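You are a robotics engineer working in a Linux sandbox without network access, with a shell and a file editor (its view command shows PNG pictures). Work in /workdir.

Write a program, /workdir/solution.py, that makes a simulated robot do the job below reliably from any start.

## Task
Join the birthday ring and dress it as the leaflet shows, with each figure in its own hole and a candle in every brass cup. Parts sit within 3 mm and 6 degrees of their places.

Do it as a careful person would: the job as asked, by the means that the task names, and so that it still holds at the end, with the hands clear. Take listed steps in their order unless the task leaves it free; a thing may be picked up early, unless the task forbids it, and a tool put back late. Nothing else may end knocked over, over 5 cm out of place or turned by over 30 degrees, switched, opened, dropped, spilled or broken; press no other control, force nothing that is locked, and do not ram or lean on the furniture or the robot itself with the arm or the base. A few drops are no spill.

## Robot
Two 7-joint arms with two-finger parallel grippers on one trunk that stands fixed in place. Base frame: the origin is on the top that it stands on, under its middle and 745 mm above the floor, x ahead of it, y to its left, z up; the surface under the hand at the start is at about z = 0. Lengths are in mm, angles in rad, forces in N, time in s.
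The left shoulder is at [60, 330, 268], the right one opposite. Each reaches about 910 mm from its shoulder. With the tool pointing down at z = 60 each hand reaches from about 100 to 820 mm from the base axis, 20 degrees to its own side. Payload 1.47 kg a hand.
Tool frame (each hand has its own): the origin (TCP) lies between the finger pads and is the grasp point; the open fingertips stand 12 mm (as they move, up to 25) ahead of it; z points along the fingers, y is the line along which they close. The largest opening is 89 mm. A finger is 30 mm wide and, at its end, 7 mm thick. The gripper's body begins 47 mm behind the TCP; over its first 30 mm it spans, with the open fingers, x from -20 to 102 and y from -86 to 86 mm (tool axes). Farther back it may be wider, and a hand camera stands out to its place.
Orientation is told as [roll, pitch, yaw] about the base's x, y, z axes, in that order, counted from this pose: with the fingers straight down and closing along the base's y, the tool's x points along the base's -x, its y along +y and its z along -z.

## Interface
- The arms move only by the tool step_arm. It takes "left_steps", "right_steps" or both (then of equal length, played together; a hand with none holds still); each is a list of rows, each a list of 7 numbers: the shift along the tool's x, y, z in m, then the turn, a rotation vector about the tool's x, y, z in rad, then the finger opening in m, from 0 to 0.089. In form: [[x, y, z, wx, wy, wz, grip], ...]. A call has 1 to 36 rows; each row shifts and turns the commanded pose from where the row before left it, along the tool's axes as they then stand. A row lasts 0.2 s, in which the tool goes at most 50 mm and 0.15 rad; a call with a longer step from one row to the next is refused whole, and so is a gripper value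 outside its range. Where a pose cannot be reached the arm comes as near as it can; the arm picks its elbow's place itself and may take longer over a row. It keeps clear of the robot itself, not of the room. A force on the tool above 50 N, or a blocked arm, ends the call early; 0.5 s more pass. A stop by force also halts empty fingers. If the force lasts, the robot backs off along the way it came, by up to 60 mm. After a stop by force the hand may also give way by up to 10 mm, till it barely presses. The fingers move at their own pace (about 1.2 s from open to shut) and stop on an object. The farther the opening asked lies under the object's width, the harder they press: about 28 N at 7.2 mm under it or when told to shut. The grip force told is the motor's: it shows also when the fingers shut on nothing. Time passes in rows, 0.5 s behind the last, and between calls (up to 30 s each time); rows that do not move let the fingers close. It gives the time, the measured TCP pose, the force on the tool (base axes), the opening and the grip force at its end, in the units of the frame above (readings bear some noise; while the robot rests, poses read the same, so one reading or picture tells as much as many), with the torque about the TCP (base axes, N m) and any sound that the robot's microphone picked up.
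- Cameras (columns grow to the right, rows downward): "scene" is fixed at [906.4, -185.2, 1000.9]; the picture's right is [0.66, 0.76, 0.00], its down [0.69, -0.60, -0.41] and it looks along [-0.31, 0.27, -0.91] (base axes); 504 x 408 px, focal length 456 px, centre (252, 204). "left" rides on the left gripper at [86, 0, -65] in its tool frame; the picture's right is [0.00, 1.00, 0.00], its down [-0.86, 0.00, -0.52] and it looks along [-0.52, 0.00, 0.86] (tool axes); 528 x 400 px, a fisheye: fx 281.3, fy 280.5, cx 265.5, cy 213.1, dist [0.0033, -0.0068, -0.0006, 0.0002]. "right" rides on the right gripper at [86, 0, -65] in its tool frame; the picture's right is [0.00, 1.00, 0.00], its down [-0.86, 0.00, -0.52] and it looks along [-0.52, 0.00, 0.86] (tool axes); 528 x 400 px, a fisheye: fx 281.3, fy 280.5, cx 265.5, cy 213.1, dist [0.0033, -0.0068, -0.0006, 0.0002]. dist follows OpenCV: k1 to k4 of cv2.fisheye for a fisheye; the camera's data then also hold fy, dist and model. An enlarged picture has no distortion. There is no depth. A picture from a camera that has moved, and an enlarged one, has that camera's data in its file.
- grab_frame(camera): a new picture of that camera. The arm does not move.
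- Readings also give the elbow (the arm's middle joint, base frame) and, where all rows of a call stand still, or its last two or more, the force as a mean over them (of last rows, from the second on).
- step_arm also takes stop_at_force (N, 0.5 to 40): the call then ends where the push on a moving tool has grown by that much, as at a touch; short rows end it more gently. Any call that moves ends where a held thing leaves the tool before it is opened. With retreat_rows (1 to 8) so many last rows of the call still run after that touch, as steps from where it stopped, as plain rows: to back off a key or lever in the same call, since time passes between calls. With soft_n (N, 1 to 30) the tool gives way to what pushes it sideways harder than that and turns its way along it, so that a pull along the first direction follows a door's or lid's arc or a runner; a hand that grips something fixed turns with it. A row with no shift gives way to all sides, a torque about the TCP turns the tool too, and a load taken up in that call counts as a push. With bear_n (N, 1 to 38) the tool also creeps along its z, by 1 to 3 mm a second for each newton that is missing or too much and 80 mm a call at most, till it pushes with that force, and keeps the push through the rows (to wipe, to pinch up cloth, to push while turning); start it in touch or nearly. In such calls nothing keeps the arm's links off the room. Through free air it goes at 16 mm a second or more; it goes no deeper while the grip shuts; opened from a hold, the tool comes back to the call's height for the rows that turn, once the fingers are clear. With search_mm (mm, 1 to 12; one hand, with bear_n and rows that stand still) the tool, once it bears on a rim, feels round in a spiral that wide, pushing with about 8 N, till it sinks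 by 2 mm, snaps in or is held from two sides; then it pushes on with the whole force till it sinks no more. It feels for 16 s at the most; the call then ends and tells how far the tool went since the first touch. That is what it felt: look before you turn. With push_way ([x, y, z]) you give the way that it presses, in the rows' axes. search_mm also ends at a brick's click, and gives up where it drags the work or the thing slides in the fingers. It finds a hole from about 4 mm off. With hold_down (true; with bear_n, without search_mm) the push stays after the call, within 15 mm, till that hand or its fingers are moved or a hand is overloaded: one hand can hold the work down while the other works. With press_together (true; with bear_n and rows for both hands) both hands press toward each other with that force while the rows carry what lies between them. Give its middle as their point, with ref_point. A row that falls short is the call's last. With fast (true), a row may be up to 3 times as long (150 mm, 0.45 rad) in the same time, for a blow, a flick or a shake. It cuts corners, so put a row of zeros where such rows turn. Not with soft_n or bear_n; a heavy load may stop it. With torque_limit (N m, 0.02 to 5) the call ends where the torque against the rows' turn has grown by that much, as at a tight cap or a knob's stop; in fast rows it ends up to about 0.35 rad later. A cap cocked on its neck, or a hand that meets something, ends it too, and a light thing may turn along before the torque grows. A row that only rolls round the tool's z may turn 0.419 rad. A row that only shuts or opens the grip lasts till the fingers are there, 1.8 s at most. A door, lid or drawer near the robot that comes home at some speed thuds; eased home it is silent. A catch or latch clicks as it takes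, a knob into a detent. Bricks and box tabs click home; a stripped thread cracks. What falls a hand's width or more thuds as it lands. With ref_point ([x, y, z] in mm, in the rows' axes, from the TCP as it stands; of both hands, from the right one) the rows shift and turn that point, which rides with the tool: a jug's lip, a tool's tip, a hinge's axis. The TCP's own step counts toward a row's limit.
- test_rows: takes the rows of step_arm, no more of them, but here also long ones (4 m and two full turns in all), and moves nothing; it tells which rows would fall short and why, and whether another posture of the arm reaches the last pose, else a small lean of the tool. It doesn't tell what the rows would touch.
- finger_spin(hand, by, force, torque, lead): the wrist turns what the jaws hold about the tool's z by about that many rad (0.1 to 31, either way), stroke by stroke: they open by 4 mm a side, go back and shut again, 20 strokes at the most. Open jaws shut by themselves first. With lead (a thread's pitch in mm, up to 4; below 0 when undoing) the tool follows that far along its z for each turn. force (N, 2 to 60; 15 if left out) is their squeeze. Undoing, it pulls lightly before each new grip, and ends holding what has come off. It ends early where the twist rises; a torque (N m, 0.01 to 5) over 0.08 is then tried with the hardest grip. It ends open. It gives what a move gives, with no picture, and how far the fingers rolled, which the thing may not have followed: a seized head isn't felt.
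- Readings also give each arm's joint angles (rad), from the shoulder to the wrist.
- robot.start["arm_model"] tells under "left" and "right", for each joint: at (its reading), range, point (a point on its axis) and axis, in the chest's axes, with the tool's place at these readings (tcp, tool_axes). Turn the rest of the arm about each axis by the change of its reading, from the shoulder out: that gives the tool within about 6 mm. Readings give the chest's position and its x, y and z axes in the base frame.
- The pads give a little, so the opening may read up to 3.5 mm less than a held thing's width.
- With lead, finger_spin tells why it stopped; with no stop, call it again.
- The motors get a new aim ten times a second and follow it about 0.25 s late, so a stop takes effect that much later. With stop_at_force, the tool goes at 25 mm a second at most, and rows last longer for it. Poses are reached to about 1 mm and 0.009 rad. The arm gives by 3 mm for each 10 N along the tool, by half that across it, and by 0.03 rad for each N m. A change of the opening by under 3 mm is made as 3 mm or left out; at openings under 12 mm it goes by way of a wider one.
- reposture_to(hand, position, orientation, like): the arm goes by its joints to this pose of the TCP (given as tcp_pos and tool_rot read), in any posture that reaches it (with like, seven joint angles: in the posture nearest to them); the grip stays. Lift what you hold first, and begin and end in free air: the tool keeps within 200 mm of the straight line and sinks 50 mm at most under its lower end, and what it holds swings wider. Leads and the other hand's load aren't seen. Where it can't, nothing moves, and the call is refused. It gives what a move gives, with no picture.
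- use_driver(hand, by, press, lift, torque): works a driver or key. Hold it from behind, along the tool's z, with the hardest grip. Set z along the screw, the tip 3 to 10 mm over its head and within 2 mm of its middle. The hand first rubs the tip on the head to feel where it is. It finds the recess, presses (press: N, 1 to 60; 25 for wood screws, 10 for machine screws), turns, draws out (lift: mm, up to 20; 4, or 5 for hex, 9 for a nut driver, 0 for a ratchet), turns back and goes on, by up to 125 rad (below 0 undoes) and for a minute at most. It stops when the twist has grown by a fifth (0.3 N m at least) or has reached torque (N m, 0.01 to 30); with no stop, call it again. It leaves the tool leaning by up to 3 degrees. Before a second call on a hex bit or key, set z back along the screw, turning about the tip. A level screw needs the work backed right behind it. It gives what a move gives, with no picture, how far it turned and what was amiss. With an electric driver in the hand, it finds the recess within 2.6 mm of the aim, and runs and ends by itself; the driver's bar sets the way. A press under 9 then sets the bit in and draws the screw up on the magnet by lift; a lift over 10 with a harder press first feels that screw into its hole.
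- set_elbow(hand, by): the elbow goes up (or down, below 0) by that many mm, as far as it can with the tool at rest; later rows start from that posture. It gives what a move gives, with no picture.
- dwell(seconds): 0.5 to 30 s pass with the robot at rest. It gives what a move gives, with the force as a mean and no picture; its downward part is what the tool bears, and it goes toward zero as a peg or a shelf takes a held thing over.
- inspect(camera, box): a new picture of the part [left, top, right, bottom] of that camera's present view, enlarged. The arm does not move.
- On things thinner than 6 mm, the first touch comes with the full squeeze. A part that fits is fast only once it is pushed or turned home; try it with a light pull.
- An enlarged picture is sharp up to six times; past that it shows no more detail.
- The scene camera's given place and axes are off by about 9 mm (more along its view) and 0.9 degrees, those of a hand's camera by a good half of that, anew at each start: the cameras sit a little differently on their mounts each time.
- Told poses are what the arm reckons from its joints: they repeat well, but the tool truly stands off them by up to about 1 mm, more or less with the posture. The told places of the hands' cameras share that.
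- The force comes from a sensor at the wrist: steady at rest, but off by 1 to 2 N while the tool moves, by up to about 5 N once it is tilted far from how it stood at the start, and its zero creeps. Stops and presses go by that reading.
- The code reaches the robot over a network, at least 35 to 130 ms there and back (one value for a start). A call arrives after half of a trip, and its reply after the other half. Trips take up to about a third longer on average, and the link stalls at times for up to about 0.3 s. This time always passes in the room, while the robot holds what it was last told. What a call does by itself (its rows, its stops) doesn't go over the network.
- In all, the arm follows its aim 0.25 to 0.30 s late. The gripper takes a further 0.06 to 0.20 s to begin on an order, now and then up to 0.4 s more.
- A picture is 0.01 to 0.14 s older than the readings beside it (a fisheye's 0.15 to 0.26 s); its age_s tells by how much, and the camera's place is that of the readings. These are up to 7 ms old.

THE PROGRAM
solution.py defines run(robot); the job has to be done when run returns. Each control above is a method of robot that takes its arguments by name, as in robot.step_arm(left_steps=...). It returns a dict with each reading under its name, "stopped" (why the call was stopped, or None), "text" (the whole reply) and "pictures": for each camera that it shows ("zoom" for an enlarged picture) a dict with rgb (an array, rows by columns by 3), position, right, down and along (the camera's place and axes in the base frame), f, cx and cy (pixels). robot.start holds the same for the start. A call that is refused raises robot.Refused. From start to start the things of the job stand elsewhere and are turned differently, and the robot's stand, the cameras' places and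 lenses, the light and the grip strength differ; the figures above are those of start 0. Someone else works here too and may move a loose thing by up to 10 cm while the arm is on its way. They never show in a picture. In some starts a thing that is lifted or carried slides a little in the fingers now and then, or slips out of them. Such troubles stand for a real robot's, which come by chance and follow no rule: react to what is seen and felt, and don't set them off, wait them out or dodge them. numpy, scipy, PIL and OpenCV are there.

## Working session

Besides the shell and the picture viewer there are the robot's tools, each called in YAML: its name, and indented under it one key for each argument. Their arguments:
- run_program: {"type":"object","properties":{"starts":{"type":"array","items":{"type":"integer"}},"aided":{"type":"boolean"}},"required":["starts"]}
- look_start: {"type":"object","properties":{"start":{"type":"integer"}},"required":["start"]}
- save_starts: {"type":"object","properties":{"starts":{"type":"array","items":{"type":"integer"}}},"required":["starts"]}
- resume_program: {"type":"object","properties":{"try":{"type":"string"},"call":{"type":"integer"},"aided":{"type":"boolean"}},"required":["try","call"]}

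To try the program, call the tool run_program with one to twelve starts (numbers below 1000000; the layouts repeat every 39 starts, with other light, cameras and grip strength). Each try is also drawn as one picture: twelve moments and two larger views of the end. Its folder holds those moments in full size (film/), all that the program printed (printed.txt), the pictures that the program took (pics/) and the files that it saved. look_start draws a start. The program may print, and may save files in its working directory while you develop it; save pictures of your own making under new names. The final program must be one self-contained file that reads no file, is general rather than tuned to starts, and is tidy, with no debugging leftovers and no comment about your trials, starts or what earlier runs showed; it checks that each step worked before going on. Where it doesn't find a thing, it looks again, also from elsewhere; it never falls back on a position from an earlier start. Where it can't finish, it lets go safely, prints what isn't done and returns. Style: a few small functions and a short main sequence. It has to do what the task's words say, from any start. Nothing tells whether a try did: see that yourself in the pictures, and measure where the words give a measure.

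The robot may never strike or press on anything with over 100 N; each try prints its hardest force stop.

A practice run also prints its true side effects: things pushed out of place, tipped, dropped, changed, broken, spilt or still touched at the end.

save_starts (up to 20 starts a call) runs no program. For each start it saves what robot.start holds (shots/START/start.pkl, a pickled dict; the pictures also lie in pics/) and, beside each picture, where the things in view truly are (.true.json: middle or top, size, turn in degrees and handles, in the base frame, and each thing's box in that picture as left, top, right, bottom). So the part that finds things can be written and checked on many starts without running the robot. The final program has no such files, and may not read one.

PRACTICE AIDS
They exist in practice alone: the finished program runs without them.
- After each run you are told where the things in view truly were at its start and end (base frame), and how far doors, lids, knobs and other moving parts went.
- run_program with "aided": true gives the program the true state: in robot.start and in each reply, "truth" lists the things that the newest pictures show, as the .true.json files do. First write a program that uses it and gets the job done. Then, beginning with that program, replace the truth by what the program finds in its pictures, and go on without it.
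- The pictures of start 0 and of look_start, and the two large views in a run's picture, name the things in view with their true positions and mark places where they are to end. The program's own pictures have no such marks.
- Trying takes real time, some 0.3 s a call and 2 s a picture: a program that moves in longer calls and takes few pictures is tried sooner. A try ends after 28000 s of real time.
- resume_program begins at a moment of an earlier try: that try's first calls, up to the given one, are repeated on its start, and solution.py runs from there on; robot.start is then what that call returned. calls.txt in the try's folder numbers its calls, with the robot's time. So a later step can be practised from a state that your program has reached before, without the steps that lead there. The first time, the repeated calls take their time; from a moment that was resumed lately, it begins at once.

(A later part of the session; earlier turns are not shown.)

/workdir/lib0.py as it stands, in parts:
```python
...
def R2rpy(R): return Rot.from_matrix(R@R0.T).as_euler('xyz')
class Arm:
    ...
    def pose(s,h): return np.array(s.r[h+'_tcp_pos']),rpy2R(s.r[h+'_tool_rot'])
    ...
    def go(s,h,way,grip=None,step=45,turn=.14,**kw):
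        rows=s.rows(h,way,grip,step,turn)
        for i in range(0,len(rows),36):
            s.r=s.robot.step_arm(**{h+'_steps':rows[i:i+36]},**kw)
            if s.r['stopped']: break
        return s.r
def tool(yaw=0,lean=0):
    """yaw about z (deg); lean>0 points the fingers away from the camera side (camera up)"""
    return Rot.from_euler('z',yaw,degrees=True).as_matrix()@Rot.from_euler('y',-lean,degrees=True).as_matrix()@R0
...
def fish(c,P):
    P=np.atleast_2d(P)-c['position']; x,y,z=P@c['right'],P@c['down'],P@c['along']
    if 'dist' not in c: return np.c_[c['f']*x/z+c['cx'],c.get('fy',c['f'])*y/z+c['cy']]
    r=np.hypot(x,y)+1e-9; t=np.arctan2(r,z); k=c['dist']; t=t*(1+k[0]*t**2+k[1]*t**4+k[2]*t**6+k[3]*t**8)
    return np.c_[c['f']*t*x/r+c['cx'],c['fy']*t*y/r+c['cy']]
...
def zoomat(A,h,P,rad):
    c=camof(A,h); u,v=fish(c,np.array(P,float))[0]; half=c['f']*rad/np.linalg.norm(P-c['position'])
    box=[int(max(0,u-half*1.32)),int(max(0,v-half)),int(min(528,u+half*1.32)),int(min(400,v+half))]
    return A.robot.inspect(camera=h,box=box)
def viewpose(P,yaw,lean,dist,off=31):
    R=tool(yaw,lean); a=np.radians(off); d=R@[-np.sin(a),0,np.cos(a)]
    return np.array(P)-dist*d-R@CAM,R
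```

View /workdir/tmp/b.png

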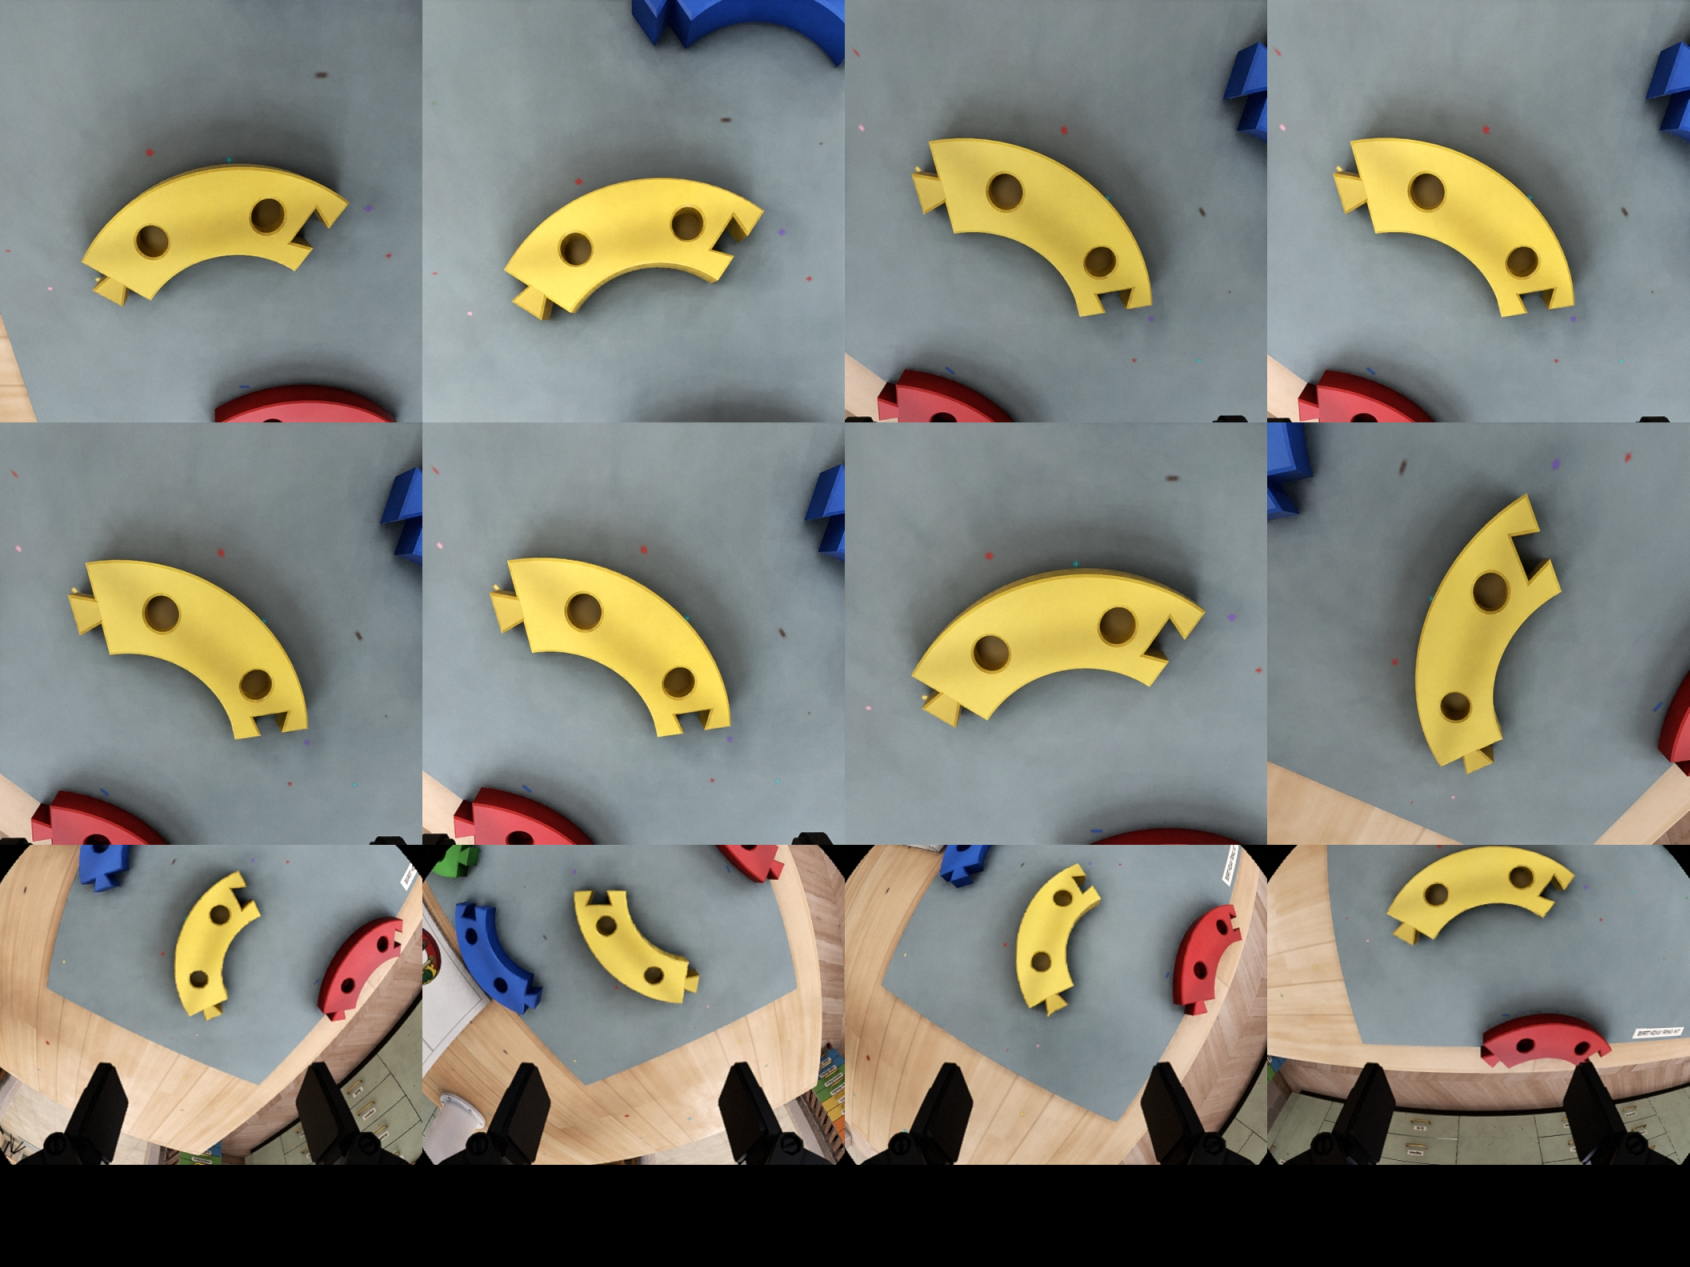

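```bash
cd /workdir; cat > dev.py <<'E'
import json,glob,cv2,numpy as np
from scipy.spatial.transform import Rotation as Rot
from scipy.optimize import least_squares
def load(f):
    c=json.load(open(f[:-4]+'.json')); c={k:(np.array(v) if isinstance(v,list) else v) for k,v in c.items()}
    c['rgb']=cv2.imread(f)[:,:,::-1].copy(); c['file']=f; return c
def axes(c):
    U,_,V=np.linalg.svd(np.c_[c['right'],c['down'],c['along']]); return U@V
def rays(c,uv):
    x=(uv[:,0]-c['cx'])/c['f'];y=(uv[:,1]-c['cy'])/c.get('fy',c['f'])
    if 'dist' not in c: d=np.c_[x,y,np.ones(len(x))]; return d/np.linalg.norm(d,axis=1)[:,None]
    td=np.hypot(x,y)+1e-12;t=td.copy();k=c['dist']
    for _ in range(6): t=td/(1+k[0]*t**2+k[1]*t**4+k[2]*t**6+k[3]*t**8)
    return np.c_[np.sin(t)*x/td,np.sin(t)*y/td,np.cos(t)]
def campose(c,m):
    A=axes(c); return c['position']+A@m[:3],A@Rot.from_rotvec(m[3:6]).as_matrix()
def proj(c,m,P):
    o,A=campose(c,m); x,y,z=((P-o)@A).T
    if 'dist' not in c: return np.c_[c['f']*x/z+c['cx'],c.get('fy',c['f'])*y/z+c['cy']]
    r=np.hypot(x,y)+1e-9; t=np.arctan2(r,z); k=c['dist']; t=t*(1+k[0]*t**2+k[1]*t**4+k[2]*t**6+k[3]*t**8)
    return np.c_[c['f']*t*x/r+c['cx'],c['fy']*t*y/r+c['cy']]
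def ortho(c,m,centre,half,z,res,yaw=0):
    n=int(2*half/res); g=(np.arange(n)-(n-1)/2)*res; X,Y=np.meshgrid(g,g,indexing='ij')
    cs,sn=np.cos(yaw),np.sin(yaw)
    P=np.c_[(centre[0]+cs*X-sn*Y).ravel(),(centre[1]+sn*X+cs*Y).ravel(),np.full(n*n,z)]
    uv=proj(c,m,P).reshape(n,n,2).astype(np.float32)
    return cv2.remap(c['rgb'],uv[...,0],uv[...,1],cv2.INTER_CUBIC)
E
cat > e1.py <<'E'
from dev import *
fs=sorted(glob.glob('runs/007_start9/pics/*zoom.png'))+sorted(glob.glob('runs/007_start9/pics/*right.png'))[1:]
V=[load(f) for f in fs]
# hole centres (dark ellipse incl. chamfer) as calibration points
m=np.zeros(6); obs=[]
for c in V:
    im=ortho(c,m,(577,-235),90,29,.1).astype(np.float32)
    y=((im[...,0]+im[...,1])/2-im[...,2]>60)&(im[...,0]>0.82*np.median(im[...,0][(im[...,0]+im[...,1])/2-im[...,2]>90]))
    n,lab,st,ce=cv2.connectedComponentsWithStats((~y).astype(np.uint8))
    H=[(ce[i],st[i,4]) for i in range(1,n) if 15000<st[i,4]<40000 and abs(st[i,2]-st[i,3])<25]
    H.sort(key=lambda h:h[0][0])
    P=np.array([[577+(h[0][1]-899.5)*.1,-235+(h[0][0]-899.5)*.1,29] for h in H])
    obs.append(proj(c,m,P) if len(P)==2 else None); print(np.round(P[:,:2].ravel(),1),[round(np.sqrt(h[1]/np.pi)*.2,1) for h in H])
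def res(x):
    P=np.c_[x[6:10].reshape(2,2),[x[10]]*2]; r=[]
    for c,o in zip(V,obs):
        if o is not None: r.append(((proj(c,x[:6],P)-o-(x[11] if 'dist' not in c else x[12]))/c['f']*200).ravel())
    return np.r_[np.concatenate(r),x[:3]/50,x[3:6]/.1,(x[10]-29)*1,x[11]*.01,x[12]*.01]
s=least_squares(res,np.r_[np.zeros(6),570,-265,583,-205,29,0,0]); print(np.round(s.x,4)); print(np.round(s.fun[:-9].reshape(-1,4),2)); print(np.linalg.norm(s.x[6:8]-s.x[8:10]))
np.save('tmp/m9r.npy',s.x)
E
python3 e1.py
```

```text
[ 577.5 -267.9  564.6 -206.9] [np.float64(18.2), np.float64(18.8)]
[ 577.6 -267.9  564.4 -206.8] [np.float64(18.3), np.float64(18.3)]
[ 579.4 -269.8  566.2 -208.8] [np.float64(18.2), np.float64(18.5)]
[ 579.3 -269.7  566.1 -208.7] [np.float64(18.1), np.float64(18.4)]
[ 579.3 -269.8  566.1 -208.9] [np.float64(18.2), np.float64(18.3)]
[ 579.2 -269.9  566.  -209. ] [np.float64(18.3), np.float64(18.3)]
[ 577.5 -267.6  564.5 -207.4] [np.float64(18.2), np.float64(18.2)]
[ 578.9 -264.7  565.7 -203.8] [np.float64(18.5), np.float64(18.6)]
[ 581.8 -263.9  568.7 -203.2] [np.float64(18.4), np.float64(18.4)]
[ 578.3 -265.1  564.8 -203.9] [np.float64(18.2), np.float64(17.8)]
[ 576.3 -268.   563.1 -207.1] [np.float64(18.4), np.float64(18.3)]
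[ 577.1 -268.   564.2 -207.4] [np.float64(18.6), np.float64(19.0)]
[ 577.1 -268.1  564.  -207. ] [np.float64(18.6), np.float64(18.8)]
[ 579.3 -270.   566.2 -209.2] [np.float64(18.5), np.float64(18.6)]
[ 579.1 -269.7  566.  -209.2] [np.float64(18.6), np.float64(18.6)]
[ 579.2 -269.9  566.1 -209.2] [np.float64(18.7), np.float64(18.6)]
[ 579.2 -269.9  565.9 -209.3] [np.float64(18.8), np.float64(18.8)]
[ 576.9 -268.1  563.7 -207.9] [np.float64(18.8), np.float64(19.0)]
[ 578.3 -264.5  564.9 -203.9] [np.float64(18.8), np.float64(18.4)]
[ 581.6 -263.4  568.5 -202.7] [np.float64(18.9), np.float64(18.7)]
[ 577.8 -264.8  564.4 -203.6] [np.float64(18.7), np.float64(18.2)]
[ 576.  -268.2  562.8 -207. ] [np.float64(18.6), np.float64(18.7)]
[ 1.212000e-01  6.174000e-01  6.755600e+00 -7.000000e-04  1.000000e-04
  6.000000e-03  5.804605e+02 -2.663067e+02  5.679499e+02 -2.069642e+02
  2.847840e+01  4.861000e-01  6.776000e-01]
[[ 0.11  0.15 -0.1  -0.19]
 [-0.13 -0.16 -0.04 -0.17]
 [ 0.22  0.    0.12 -0.21]
 [ 0.08 -0.04 -0.   -0.19]
 [ 0.12  0.11  0.03  0.03]
 [ 0.12  0.32  0.01  0.22]
 [-0.09  0.06  0.01 -0.01]
 [-0.3  -0.13 -0.36 -0.01]
 [-0.16  0.12 -0.09  0.19]
 [ 0.25 -0.31  0.54 -0.25]
 [-0.1   0.05  0.07  0.09]
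 [-0.01  0.18  0.12 -0.03]
 [-0.23  0.02 -0.08 -0.04]
 [ 0.05 -0.12  0.05 -0.14]
 [-0.28 -0.18 -0.06  0.02]
 [-0.1  -0.05 -0.    0.03]
 [-0.11 -0.01 -0.12  0.16]
 [-0.05  0.03 -0.04  0.15]
 [-0.14 -0.01  0.18  0.03]
 [ 0.04  0.11  0.02  0.2 ]
 [ 0.32 -0.05  0.4  -0.1 ]
 [-0.08  0.05 -0.22  0.11]]
60.64692482004078
```

```bash
cd /workdir; sed -i "s/+c\['cx'\]/+c['cx']-.5/g; s/+c\['cy'\]/+c['cy']-.5/g; s/-c\['cx'\])/-c['cx']+.5)/; s/-c\['cy'\])/-c['cy']+.5)/" dev.py; cat > e2.py <<'E'
from dev import *
x=np.load('tmp/m9r.npy'); m=x[:6]
fs=sorted(glob.glob('runs/007_start9/pics/*zoom.png')); V=[load(f) for f in fs]
a,b=x[6:8],x[8:10]; mid=(a+b)/2; d=(b-a)/np.linalg.norm(b-a); yaw=np.arctan2(d[1],d[0])-np.pi/2
ims=[ortho(V[i],m,mid,80,28.6,.1,yaw)[500:1300] for i in (0,1,7,8)]
for im in ims:
    for k in range(0,1600,100): im[:,k:k+1]=im[:,k:k+1]//2
    for k in range(0,800,100): im[k:k+1]=im[k:k+1]//2
cv2.imwrite('tmp/b.png',np.vstack([ims[0],ims[1]])[:,:,::-1])
E
python3 e2.py
```

```text
(no output)
```

View /workdir/tmp/b.png

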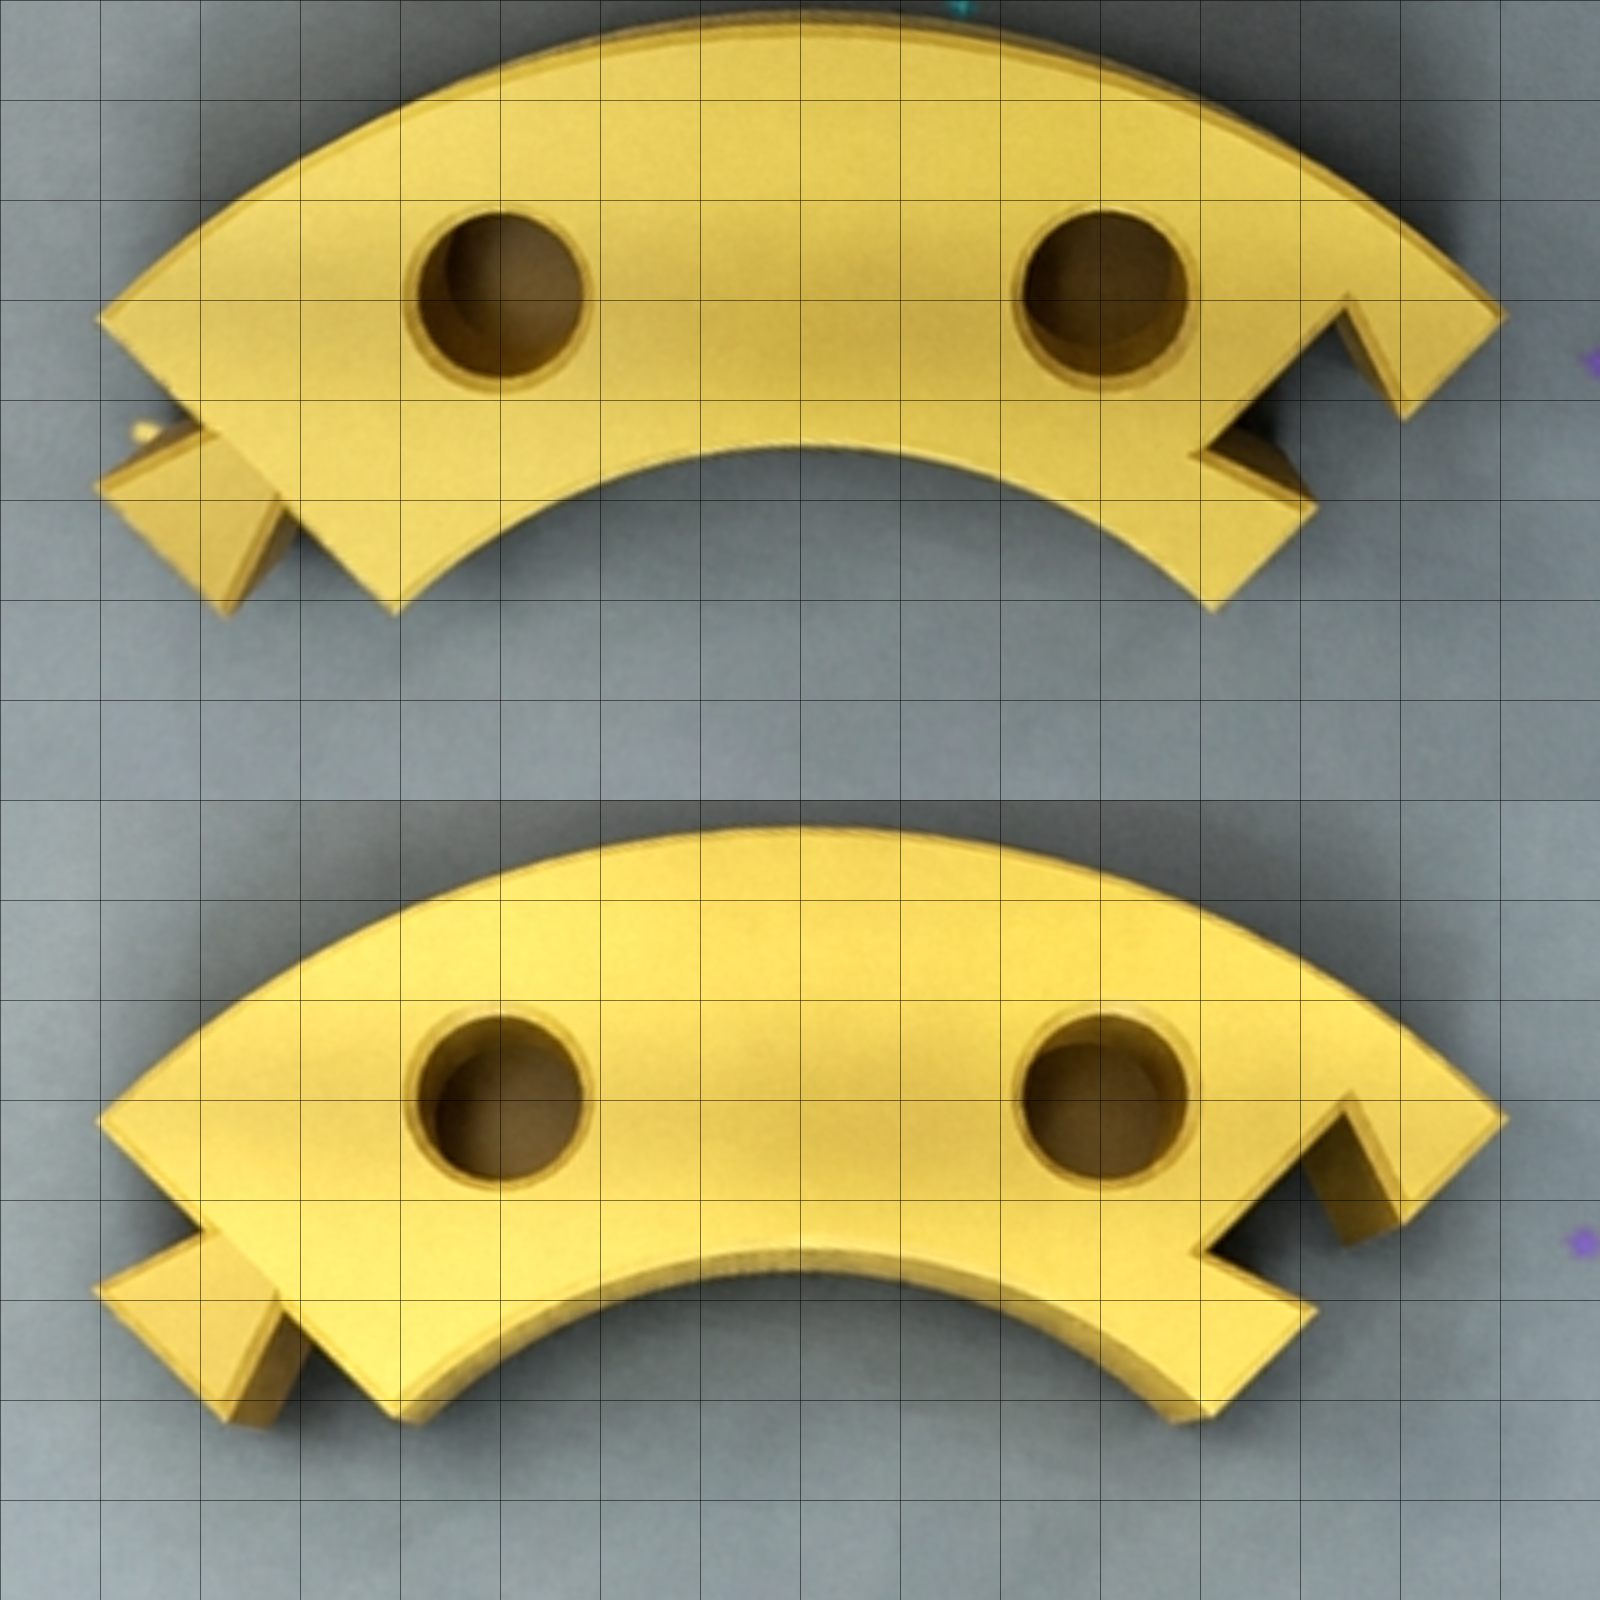

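```bash
cd /workdir; cat >> lib0.py <<'E'
class Kin:
    def __init__(s,start,h):
        m=start['arm_model'][h]; s.at=np.array(m['at']); s.lo,s.hi=np.array(m['range']).T
        c=np.array(start['chest position']); s.pt=np.array(m['point'])+c; s.ax=np.array(m['axis']); s.ax/=np.linalg.norm(s.ax,axis=1)[:,None]
        s.tcp=np.array(m['tcp'])+c; s.R=np.array(m['tool_axes']).T
    def fk(s,q):
        Rs=Rot.from_rotvec(s.ax*(q-s.at)[:,None]).as_matrix(); R=np.eye(3); t=np.zeros(3); P=[];A=[]
        for i in range(7):
            P.append(R@s.pt[i]+t);A.append(R@s.ax[i]); t=t+R@(s.pt[i]-Rs[i]@s.pt[i]); R=R@Rs[i]
        return R@s.tcp+t,R@s.R,np.array(P),np.array(A)
    def ik(s,p,R,q):
        q=np.array(q,float)
        for it in range(60):
            x,X,P,A=s.fk(q); e=np.r_[(p-x)/300,Rot.from_matrix(R@X.T).as_rotvec()]
            J=np.r_[np.cross(A,x-P).T/300,A.T]; Ji=J.T@np.linalg.inv(J@J.T+1e-3*np.eye(6))
            g=np.zeros(7); g[2]=-q[2]*.3*(it<45)
            d=Ji@e+g-Ji@(J@g); q=q+d/max(1,np.abs(d).max()/.4); q[:6]=np.clip(q[:6],s.lo[:6]+.05,s.hi[:6]-.05)
        q[6]=(q[6]+np.pi)%(2*np.pi)-np.pi
        return q,np.linalg.norm(e)
def jump(A,h,p,R,q0=(0,0,0,1.5,0,1.2,0)):
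    q,e=Kin(A.robot.start,h).ik(np.array(p,float),R,q0)
    A.r=A.robot.reposture_to(hand=h,position=[float(x) for x in p],orientation=[float(x) for x in R2rpy(R)],like=[float(x) for x in q])
    return q,e
E
cat > body.py <<'E'
import time
def run(robot):
    A=Arm(robot); log=open('log.txt','w'); t0=time.time()
    c=robot.start['pictures']['scene']
    def z(P,half):
        u,v=fish(c,P)[0]; robot.inspect(camera='scene',box=[int(u-half*1.25),int(v-half),int(u+half*1.25),int(v+half)])
    def J(h,p,R):
        t=A.r['time']; q,e=jump(A,h,p,R); print(np.round(q,2),round(e,4),A.r[h+'_joint angles'],A.r[h+'_tcp_pos'],np.round(R2rpy(R),3),A.r[h+'_tool_rot'],A.r['time']-t,A.r['stopped'],file=log,flush=True)
    p,R=A.pose('left'); A.go('left',[(p*[1,1,0]+[0,0,360],None),([450,520,360],None)])
    p,R=A.pose('right'); A.go('right',[(p*[1,1,0]+[0,0,380],None),([550,-200,380],None)])
    J('right',[550,-200,300],tool(180)); print(A.r['text'],file=log)
    J('right',[550,-300,300],tool(-60)); 
    J('right',[650,-100,300],tool(-60)); 
    P=np.array([560,60,330.]); d=P-c['position']; d/=np.linalg.norm(d); zz=np.cross([0,0,1],d); zz/=np.linalg.norm(zz); zz*=np.sign(zz[1])
    for x in (d,np.cross(zz,d)):
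        R=np.c_[x,np.cross(zz,x),zz]; J('right',P,R)
        for g in ((.089,.06,.04,.02,0) if x is d else (0,.089)):
            A.go('right',[A.pose('right')],grip=g); A.go('right',[(P,R)]); print(g,A.r['right_finger_gap'],A.r['right_tcp_pos'],A.r['time'],file=log); z(P-25*zz,52)
        z(P-120*zz,110)
    log.close()
E
cat lib0.py body.py > solution.py
```

```text
(no output)
```

run_program:
  starts: [9]

```text
start 9: the program ran to its end; ended at 42 s after 30 calls; force stops 0; side effects: none; picture: runs/008_start9/film.png
truly, at the start (base frame, mm): yellow ring quarter middle [577.0, -235.0, 19.0], turned 102.0 degrees; red ring quarter middle [718.0, -162.0, 19.0], turned 85.0 degrees; blue ring quarter middle [451.0, -163.0, 19.0], turned 84.0 degrees; brass candle cup middle [697.0, 100.0, 23.0], turned -40.0 degrees; brass candle cup middle [690.0, 234.0, 23.0], turned -57.0 degrees; brass candle cup middle [514.0, 394.0, 14.0], turned -162.0 degrees; brass candle cup middle [650.0, 345.0, 23.0], turned -162.0 degrees; birthday candle middle [470.0, 144.0, 49.0], turned 90.0 degrees; birthday candle middle [470.0, 198.0, 49.0], turned 90.0 degrees; birthday candle middle [470.0, 252.0, 49.0], turned 90.0 degrees; birthday candle middle [470.0, 306.0, 49.0], turned 90.0 degrees; turned toadstool figure middle [617.0, 287.0, 38.0], turned -7.0 degrees; turned fir figure middle [598.0, 142.0, 44.0], turned -158.0 degrees; turned acorn figure middle [688.0, 398.0, 30.0], turned 144.0 degrees; turned gnome figure middle [602.0, 394.0, 36.0], turned 38.0 degrees; birthday ring leaflet middle [297.0, 9.0, 133.0], turned 91.0 degrees
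truly, at the end (base frame, mm): yellow ring quarter middle [577.0, -235.0, 19.0], turned 102.0 degrees; red ring quarter middle [718.0, -162.0, 19.0], turned 85.0 degrees; blue ring quarter middle [451.0, -163.0, 19.0], turned 84.0 degrees; brass candle cup middle [697.0, 100.0, 23.0], turned -40.0 degrees; brass candle cup middle [690.0, 234.0, 23.0], turned -57.0 degrees; brass candle cup middle [514.0, 394.0, 14.0], turned -162.0 degrees; brass candle cup middle [650.0, 345.0, 23.0], turned -162.0 degrees; birthday candle middle [470.0, 144.0, 49.0], turned 90.0 degrees; birthday candle middle [470.0, 198.0, 49.0], turned 90.0 degrees; birthday candle middle [470.0, 252.0, 49.0], turned 90.0 degrees; birthday candle middle [470.0, 306.0, 49.0], turned 90.0 degrees; turned toadstool figure middle [617.0, 287.0, 38.0], turned -7.0 degrees; turned fir figure middle [598.0, 142.0, 44.0], turned -158.0 degrees; turned acorn figure middle [688.0, 398.0, 30.0], turned 144.0 degrees; turned gnome figure middle [602.0, 394.0, 36.0], turned 38.0 degrees; birthday ring kit board middle [575.0, 0.0, 12.0], turned 90.0 degrees
```

```bash
cd /workdir; D=$(ls -d runs/* | tail -1); echo $D; cat $D/log.txt | cut -c1-260; cat > e3.py <<'E'
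from dev import *
import sys
V=[load(f) for f in sorted(glob.glob(sys.argv[1]+'/pics/*zoom.png'))]
c=V[0]; P=np.array([560,60,330.]); d=P-c['position']; d/=np.linalg.norm(d); zz=np.cross([0,0,1],d); zz/=np.linalg.norm(zz); zz*=np.sign(zz[1]); w=np.cross(zz,d)
out=[]
for i,c in enumerate(V):
    big=i in(5,8); res=.8 if big else .4
    a,b=np.meshgrid((np.arange(500)-(440 if big else 400))*res,(np.arange(500)-250)*res,indexing='ij')
    uv=proj(c,np.zeros(6),P+a.reshape(-1,1)*zz+b.reshape(-1,1)*w).reshape(500,500,2).astype(np.float32)
    im=cv2.remap(c['rgb'],uv[...,0],uv[...,1],cv2.INTER_CUBIC); im=(255*(im/255)**.55).astype(np.uint8)
    im[(440 if big else 400)%50::50]=(255,0,0); im[:,::50]=(255,0,0); im[440 if big else 400]=(0,0,255); im[:,250]=(0,0,255)
    out.append(im)
cv2.imwrite('tmp/b.png',np.vstack([np.hstack(out[i:i+3]) for i in (0,3,6)])[:,:,::-1])
E
python3 e3.py $D
```

```text
runs/008_start9
[ 0.26  0.09  0.    1.72 -0.    1.33  0.26] 0.0 [0.33, 0.094, -0.075, 1.724, 0.009, 1.325, 0.251] [549.6, -200.2, 299.5] [0.    0.    3.142] [0.0, 0.0, -3.14] 5.199999999999999 None
time: 11.1
left_tcp_pos: [449.8, 519.0, 359.9]
left_tool_rot: [0.0, -0.002, 0.0]
left_force: [0.1, 0.2, 0.0]
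left_ft_torque: [-0.03, 0.01, -0.01]
left_finger_gap: 88.8
left_gripper_force: 0.0
left_joint angles: [1.293, -0.859, -1.094, 1.761, -0.761, 1.789, -2.953]
left_elbow: [48.9, 541.1, 477.9]
right_tcp_pos: [549.6, -200.2, 299.5]
right_tool_rot: [0.0, 0.0, -3.14]
right_force: [0.1, -0.1, -0.4]
right_ft_torque: [0.02, 0.01, 0.0]
right_finger_gap: 88.8
right_gripper_force: 0.1
right_joint angles: [0.33, 0.094, -0.075, 1.724, 0.009, 1.325, 0.251]
right_elbow: [136.9, -308.0, 555.2]
chest position: [0.0, 0.0, 268.0]
chest axes: [[1.0, 0.0, 0.0], [0.0, 1.0, 0.0], [0.0, 0.0, 1.0]]
[ 0.06  0.04  0.    1.79 -0.    1.31 -2.03] 0.0 [0.152, 0.038, -0.093, 1.789, 0.002, 1.314, -2.035] [549.8, -300.2, 299.6] [ 0.     0.    -1.047] [-0.002, -0.002, -1.047] 3.3000000000000007 None
[ 0.37  0.62  0.    0.97 -0.    1.55 -1.72] 0.0 [0.353, 0.621, 0.031, 0.967, -0.019, 1.555, -1.716] [650.1, -100.8, 300.3] [ 0.     0.    -1.047] [-0.002, -0.002, -1.047] 2.4999999999999982 None
[0.3  0.37 0.   1.84 1.72 1.38 1.42] 0.0 [0.314, 0.374, -0.017, 1.845, 1.723, 1.384, 1.414] [560.3, 59.6, 330.1] [ 1.571 -1.063  0.06 ] [1.571, -1.066, 0.058] 5.100000000000001 None
0.089 88.8 [559.2, 60.1, 330.2] 23.6
0.06 60.0 [560.3, 60.1, 330.0] 25.8
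0.04 40.0 [560.1, 60.3, 329.7] 27.9
0.02 20.0 [560.0, 60.5, 329.7] 30.1
0 0.0 [560.0, 59.2, 329.6] 32.1
[ 2.52 -1.97 -1.25  1.88 -0.95  0.64 -1.9 ] 0.0135 [2.4, -1.237, -1.571, 1.93, 0.55, 0.473, -2.896] [559.6, 60.0, 329.4] [1.571 0.508 0.06 ] [1.574, 0.508, 0.061] 5.799999999999997 None
0 0.0 [560.9, 59.7, 330.6] 39.5
0.089 88.8 [559.4, 59.9, 329.6] 42.3
```

View /workdir/tmp/b.png

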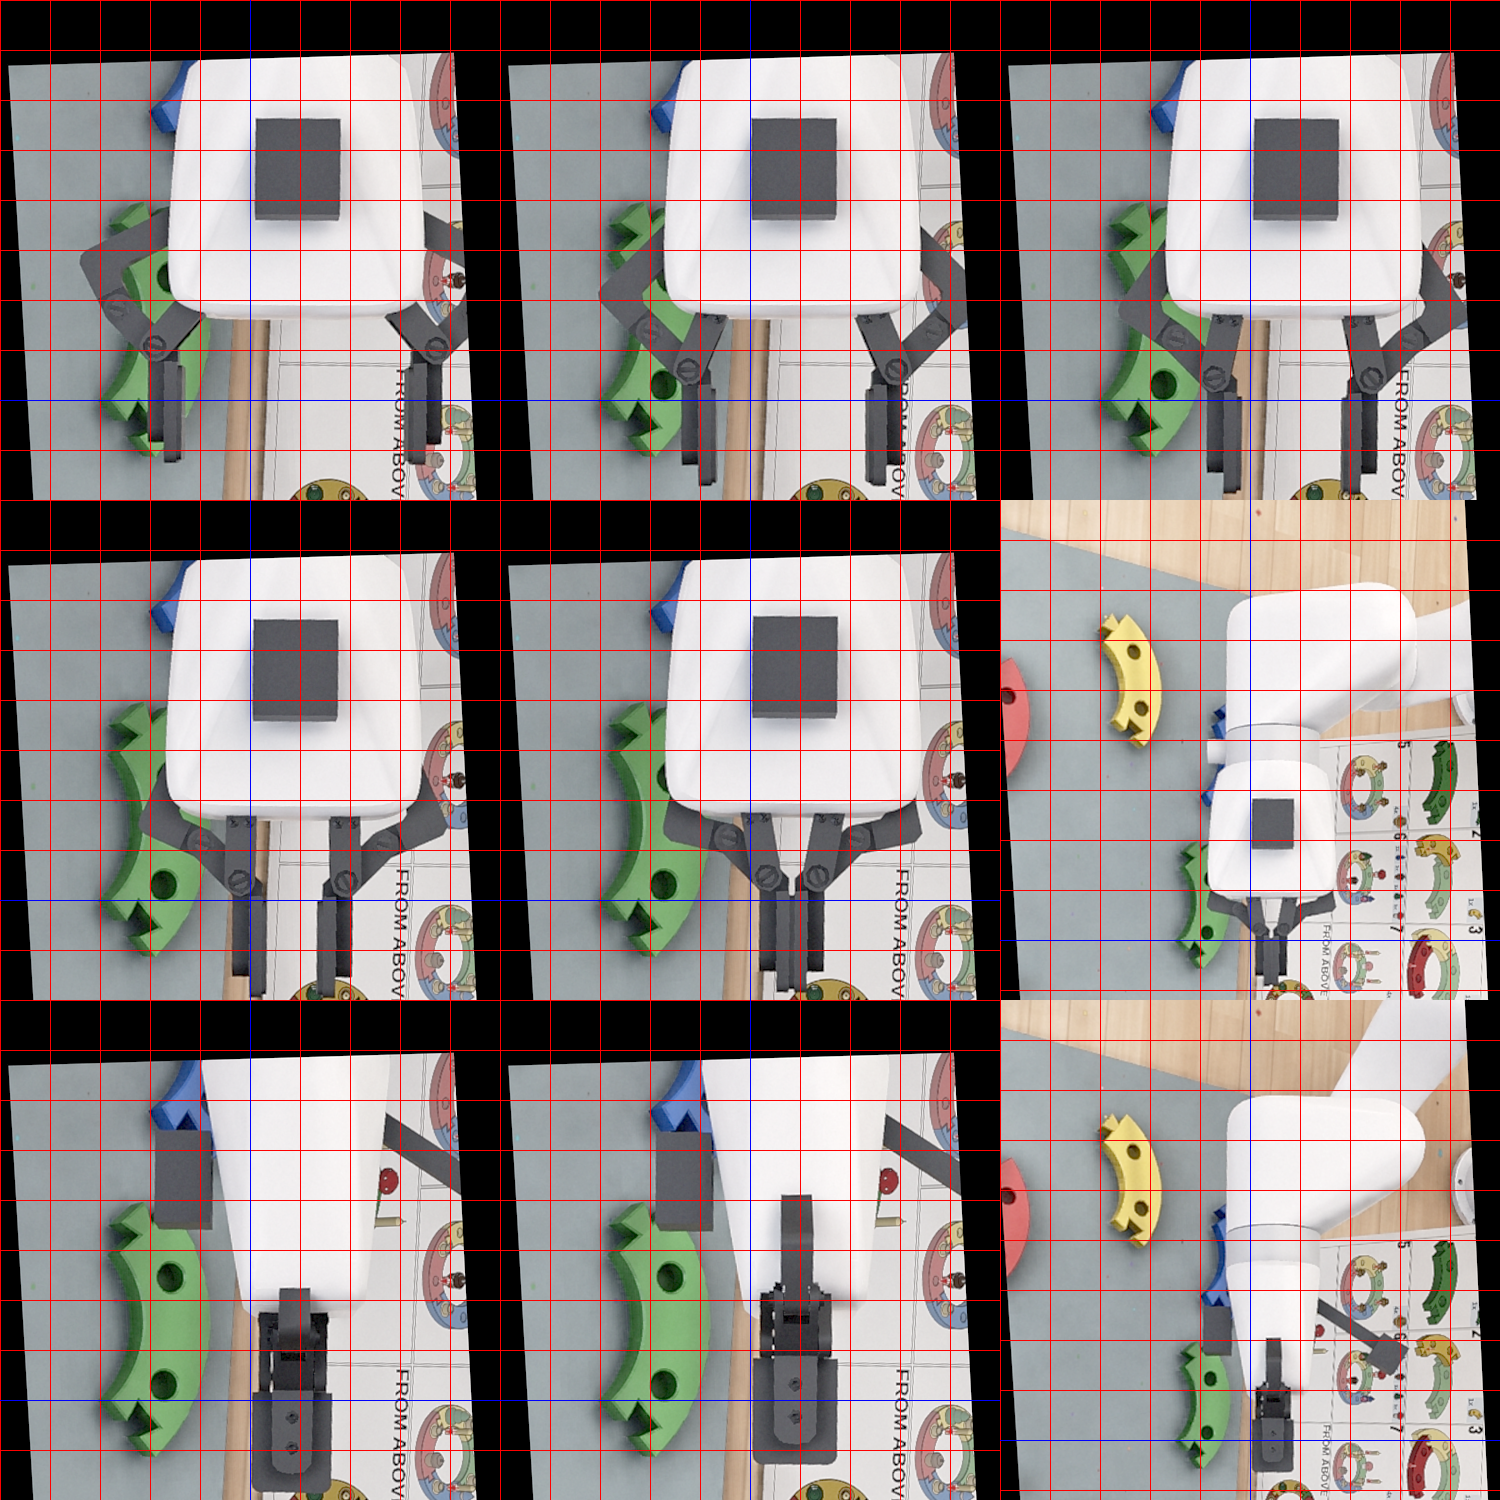

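```bash
cd /workdir; cat > body.py <<'E'
import json
def run(robot):
    A=Arm(robot); log=open('log.txt','w'); T=robot.start['truth']; notes=[]
    g=min([t for t in T if t['name']=='birthday candle'],key=lambda t:t['centre'][1])['centre']
    bx,by=round(g[0]/10)*10+105,round((g[1]-144)/10)*10
    for h,sg in (('right',-1),('left',1)):
        p,R=A.pose(h); A.go(h,[(p*[1,1,0]+[0,0,380],None),([450,sg*450,380],None)])
    K=Kin(robot.start,'left')
    def J(p,R):
        q,e=K.ik(np.array(p),R,(0,0,0,1.5,0,1.2,0))
        if e>1e-3 or abs(q[6])>3: return False
        try: jump(A,'left',p,R)
        except robot.Refused as ex: print(ex,file=log); return False
        return True
    J([bx-30,by+150,300],tool(180))
    G=np.array([bx-100,by,29.])
    for yaw,lean,dist,off in [(180,0,230,10),(90,0,210,25),(20,0,210,10),(-100,0,210,25),(180,0,200,35)]:
        if J(*viewpose(G,yaw,lean,dist,off)): zoomat(A,'left',G,60); notes.append(('green',list(G)))
    for x,y,yaw in [(bx-30,by+200,90),(bx-30,by+330,180),(bx+30,by+280,-60)]:
        if J([x,y,230],tool(yaw)): robot.grab_frame(camera='left')
    for t in T:
        if ('figure' in t['name'] or 'cup' in t['name'] or t['centre']==g) and t['centre'][1]>by-50:
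            P=np.array(t['centre']); n=0
            for yaw,lean,dist,off in [(30,0,210,0),(-60,0,220,5),(90,0,220,42),(30,20,250,20),(-60,20,250,20)]:
                if n<3 and J(*viewpose(P,yaw,lean,dist,off)): zoomat(A,'left',P,32); notes.append((t['name'],t['centre'],t['tilt'])); n+=1
    json.dump(notes,open('notes.json','w')); log.close()
E
cat lib0.py body.py > solution.py
```

```text
(no output)
```

run_program:
  starts: [0,19,20,17]
  aided: true

```text
start 0: the program ran to its end; ended at 167 s after 73 calls; force stops 0; side effects: none; picture: runs/009_start0/film.png
truly, at the start (base frame, mm): yellow ring quarter middle [519.0, -265.0, 19.0], turned 90.0 degrees; red ring quarter middle [637.0, -156.0, 19.0], turned -149.0 degrees; blue ring quarter middle [424.0, -265.0, 19.0], turned 90.0 degrees; brass candle cup middle [666.0, 254.0, 23.0], turned 33.0 degrees; brass candle cup middle [448.0, 301.0, 23.0], turned 177.0 degrees; brass candle cup middle [477.0, 195.0, 23.0], turned 135.0 degrees; brass candle cup middle [512.0, 309.0, 23.0], turned -33.0 degrees; birthday candle middle [420.0, 94.0, 49.0], turned 90.0 degrees; birthday candle middle [420.0, 148.0, 49.0], turned 90.0 degrees; birthday candle middle [420.0, 202.0, 49.0], turned 90.0 degrees; birthday candle middle [420.0, 256.0, 49.0], turned 90.0 degrees; turned toadstool figure middle [560.0, 200.0, 31.0], turned -143.0 degrees; turned fir figure middle [519.0, 32.0, 44.0], turned 47.0 degrees; turned acorn figure middle [598.0, 345.0, 30.0], turned -127.0 degrees; turned gnome figure middle [646.0, 157.0, 45.0], turned -55.0 degrees; green ring quarter middle [425.0, -50.0, 19.0], turned 90.0 degrees
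truly, at the end (base frame, mm): yellow ring quarter middle [519.0, -265.0, 19.0], turned 90.0 degrees; red ring quarter middle [637.0, -156.0, 19.0], turned -149.0 degrees; blue ring quarter middle [424.0, -265.0, 19.0], turned 90.0 degrees; brass candle cup middle [666.0, 254.0, 23.0], turned 33.0 degrees; brass candle cup middle [448.0, 301.0, 23.0], turned 177.0 degrees; brass candle cup middle [477.0, 195.0, 23.0], turned 135.0 degrees; brass candle cup middle [512.0, 309.0, 23.0], turned -33.0 degrees; birthday candle middle [420.0, 94.0, 49.0], turned 90.0 degrees; birthday candle middle [420.0, 148.0, 49.0], turned 90.0 degrees; birthday candle middle [420.0, 202.0, 49.0], turned 90.0 degrees; birthday candle middle [420.0, 256.0, 49.0], turned 90.0 degrees; turned toadstool figure middle [560.0, 200.0, 31.0], turned -143.0 degrees; turned fir figure middle [519.0, 32.0, 44.0], turned 47.0 degrees; turned acorn figure middle [598.0, 345.0, 30.0], turned -127.0 degrees; turned gnome figure middle [646.0, 157.0, 45.0], turned -55.0 degrees; birthday ring kit board middle [525.0, -50.0, 12.0], turned 90.0 degrees

start 19: the program ran to its end; ended at 158 s after 69 calls; force stops 0; side effects: none; picture: runs/009_start19/film.png
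truly, at the start (base frame, mm): yellow ring quarter middle [519.0, -265.0, 19.0], turned 90.0 degrees; red ring quarter middle [686.0, -278.0, 18.0], turned 70.0 degrees; blue ring quarter middle [409.0, -218.0, 19.0], turned -123.0 degrees; brass candle cup middle [711.0, -31.0, 14.0], turned -85.0 degrees; brass candle cup middle [652.0, 198.0, 23.0], turned 80.0 degrees; brass candle cup middle [535.0, 158.0, 24.0], turned -144.0 degrees; brass candle cup middle [650.0, 334.0, 14.0], turned 53.0 degrees; birthday candle middle [420.0, 94.0, 49.0], turned 90.0 degrees; birthday candle middle [420.0, 148.0, 49.0], turned 90.0 degrees; birthday candle middle [420.0, 202.0, 49.0], turned 90.0 degrees; birthday candle middle [420.0, 256.0, 49.0], turned 90.0 degrees; turned toadstool figure middle [514.0, 334.0, 29.0], turned 96.0 degrees; turned fir figure middle [668.0, -96.0, 44.0], turned -149.0 degrees; turned acorn figure middle [466.0, 352.0, 14.0], turned 14.0 degrees; turned gnome figure middle [551.0, 267.0, 45.0], turned 149.0 degrees; birthday ring leaflet middle [229.0, -40.0, 133.0], turned 91.0 degrees
truly, at the end (base frame, mm): yellow ring quarter middle [519.0, -265.0, 19.0], turned 90.0 degrees; red ring quarter middle [686.0, -278.0, 18.0], turned 70.0 degrees; blue ring quarter middle [409.0, -218.0, 19.0], turned -123.0 degrees; brass candle cup middle [711.0, -31.0, 14.0], turned -85.0 degrees; brass candle cup middle [652.0, 198.0, 23.0], turned 80.0 degrees; brass candle cup middle [535.0, 158.0, 24.0], turned -144.0 degrees; brass candle cup middle [650.0, 334.0, 14.0], turned 53.0 degrees; birthday candle middle [420.0, 94.0, 49.0], turned 90.0 degrees; birthday candle middle [420.0, 148.0, 49.0], turned 90.0 degrees; birthday candle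 middle [420.0, 202.0, 49.0], turned 90.0 degrees; birthday candle middle [420.0, 256.0, 49.0], turned 90.0 degrees; turned toadstool figure middle [514.0, 334.0, 29.0], turned 96.0 degrees; turned fir figure middle [668.0, -96.0, 44.0], turned -149.0 degrees; turned acorn figure middle [466.0, 352.0, 14.0], turned 14.0 degrees; turned gnome figure middle [551.0, 267.0, 45.0], turned 149.0 degrees; birthday ring kit board middle [525.0, -50.0, 12.0], turned 90.0 degrees

start 20: the program ran to its end; ended at 142 s after 65 calls; force stops 0; side effects: none; picture: runs/009_start20/film.png
truly, at the start (base frame, mm): yellow ring quarter middle [698.0, -457.0, 19.0], turned 41.0 degrees; red ring quarter middle [706.0, -266.0, 19.0], turned 48.0 degrees; blue ring quarter middle [472.0, -338.0, 19.0], turned 60.0 degrees; brass candle cup middle [763.0, -145.0, 14.0], turned 68.0 degrees; brass candle cup middle [687.0, 250.0, 14.0], turned 26.0 degrees; brass candle cup middle [696.0, 49.0, 23.0], turned 168.0 degrees; brass candle cup middle [596.0, 229.0, 14.0], turned -52.0 degrees; birthday candle middle [470.0, -6.0, 49.0], turned 90.0 degrees; birthday candle middle [470.0, 48.0, 49.0], turned 90.0 degrees; birthday candle middle [470.0, 102.0, 49.0], turned 90.0 degrees; birthday candle middle [470.0, 156.0, 49.0], turned 90.0 degrees; turned toadstool figure middle [594.0, 135.0, 38.0], turned 124.0 degrees; turned fir figure middle [587.0, 25.0, 31.0], turned -121.0 degrees; turned acorn figure middle [698.0, 102.0, 39.0], turned -48.0 degrees; turned gnome figure middle [528.0, 270.0, 12.0], turned 163.0 degrees; birthday ring leaflet middle [278.0, -117.0, 133.0], turned 93.0 degrees
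truly, at the end (base frame, mm): yellow ring quarter middle [698.0, -457.0, 19.0], turned 41.0 degrees; red ring quarter middle [706.0, -266.0, 19.0], turned 48.0 degrees; blue ring quarter middle [472.0, -338.0, 19.0], turned 60.0 degrees; brass candle cup middle [763.0, -145.0, 14.0], turned 68.0 degrees; brass candle cup middle [687.0, 250.0, 14.0], turned 26.0 degrees; brass candle cup middle [696.0, 49.0, 23.0], turned 168.0 degrees; brass candle cup middle [596.0, 229.0, 14.0], turned -52.0 degrees; birthday candle middle [470.0, -6.0, 49.0], turned 90.0 degrees; birthday candle middle [470.0, 48.0, 49.0], turned 90.0 degrees; birthday candle middle [470.0, 102.0, 49.0], turned 90.0 degrees; birthday candle middle [470.0, 156.0, 49.0], turned 90.0 degrees; turned toadstool figure middle [594.0, 135.0, 38.0], turned 124.0 degrees; turned fir figure middle [587.0, 25.0, 31.0], turned -121.0 degrees; turned acorn figure middle [698.0, 102.0, 39.0], turned -48.0 degrees; turned gnome figure middle [528.0, 270.0, 12.0], turned 163.0 degrees; birthday ring kit board middle [575.0, -150.0, 12.0], turned 90.0 degrees

start 17: the program ran to its end; ended at 157 s after 73 calls; force stops 0; side effects: none; picture: runs/009_start17/film.png
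truly, at the start (base frame, mm): yellow ring quarter middle [564.0, -266.0, 19.0], turned 80.0 degrees; red ring quarter middle [721.0, -244.0, 19.0], turned 96.0 degrees; blue ring quarter middle [474.0, -215.0, 19.0], turned 90.0 degrees; brass candle cup middle [746.0, 237.0, 13.0], turned 85.0 degrees; brass candle cup middle [610.0, 223.0, 23.0], turned -123.0 degrees; brass candle cup middle [703.0, 291.0, 23.0], turned -11.0 degrees; brass candle cup middle [615.0, 290.0, 23.0], turned 147.0 degrees; birthday candle middle [470.0, 144.0, 49.0], turned 90.0 degrees; birthday candle middle [470.0, 198.0, 49.0], turned 90.0 degrees; birthday candle middle [470.0, 252.0, 49.0], turned 90.0 degrees; birthday candle middle [470.0, 306.0, 49.0], turned 90.0 degrees; turned toadstool figure middle [522.0, 267.0, 38.0], turned 135.0 degrees; turned fir figure middle [658.0, 66.0, 44.0], turned 133.0 degrees; turned acorn figure middle [652.0, 353.0, 39.0], turned 151.0 degrees; turned gnome figure middle [552.0, 427.0, 12.0], turned -5.0 degrees; green ring quarter middle [475.0, 0.0, 19.0], turned 90.0 degrees
truly, at the end (base frame, mm): yellow ring quarter middle [564.0, -266.0, 19.0], turned 80.0 degrees; red ring quarter middle [721.0, -244.0, 19.0], turned 96.0 degrees; blue ring quarter middle [474.0, -215.0, 19.0], turned 90.0 degrees; brass candle cup middle [746.0, 237.0, 13.0], turned 85.0 degrees; brass candle cup middle [610.0, 223.0, 23.0], turned -123.0 degrees; brass candle cup middle [703.0, 291.0, 23.0], turned -11.0 degrees; brass candle cup middle [615.0, 290.0, 23.0], turned 147.0 degrees; birthday candle middle [470.0, 144.0, 49.0], turned 90.0 degrees; birthday candle middle [470.0, 198.0, 49.0], turned 90.0 degrees; birthday candle middle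 [470.0, 252.0, 49.0], turned 90.0 degrees; birthday candle middle [470.0, 306.0, 49.0], turned 90.0 degrees; turned toadstool figure middle [522.0, 267.0, 38.0], turned 135.0 degrees; turned fir figure middle [658.0, 66.0, 44.0], turned 133.0 degrees; turned acorn figure middle [652.0, 353.0, 39.0], turned 151.0 degrees; turned gnome figure middle [552.0, 427.0, 12.0], turned -5.0 degrees; birthday ring kit board middle [575.0, 0.0, 12.0], turned 90.0 degrees
```

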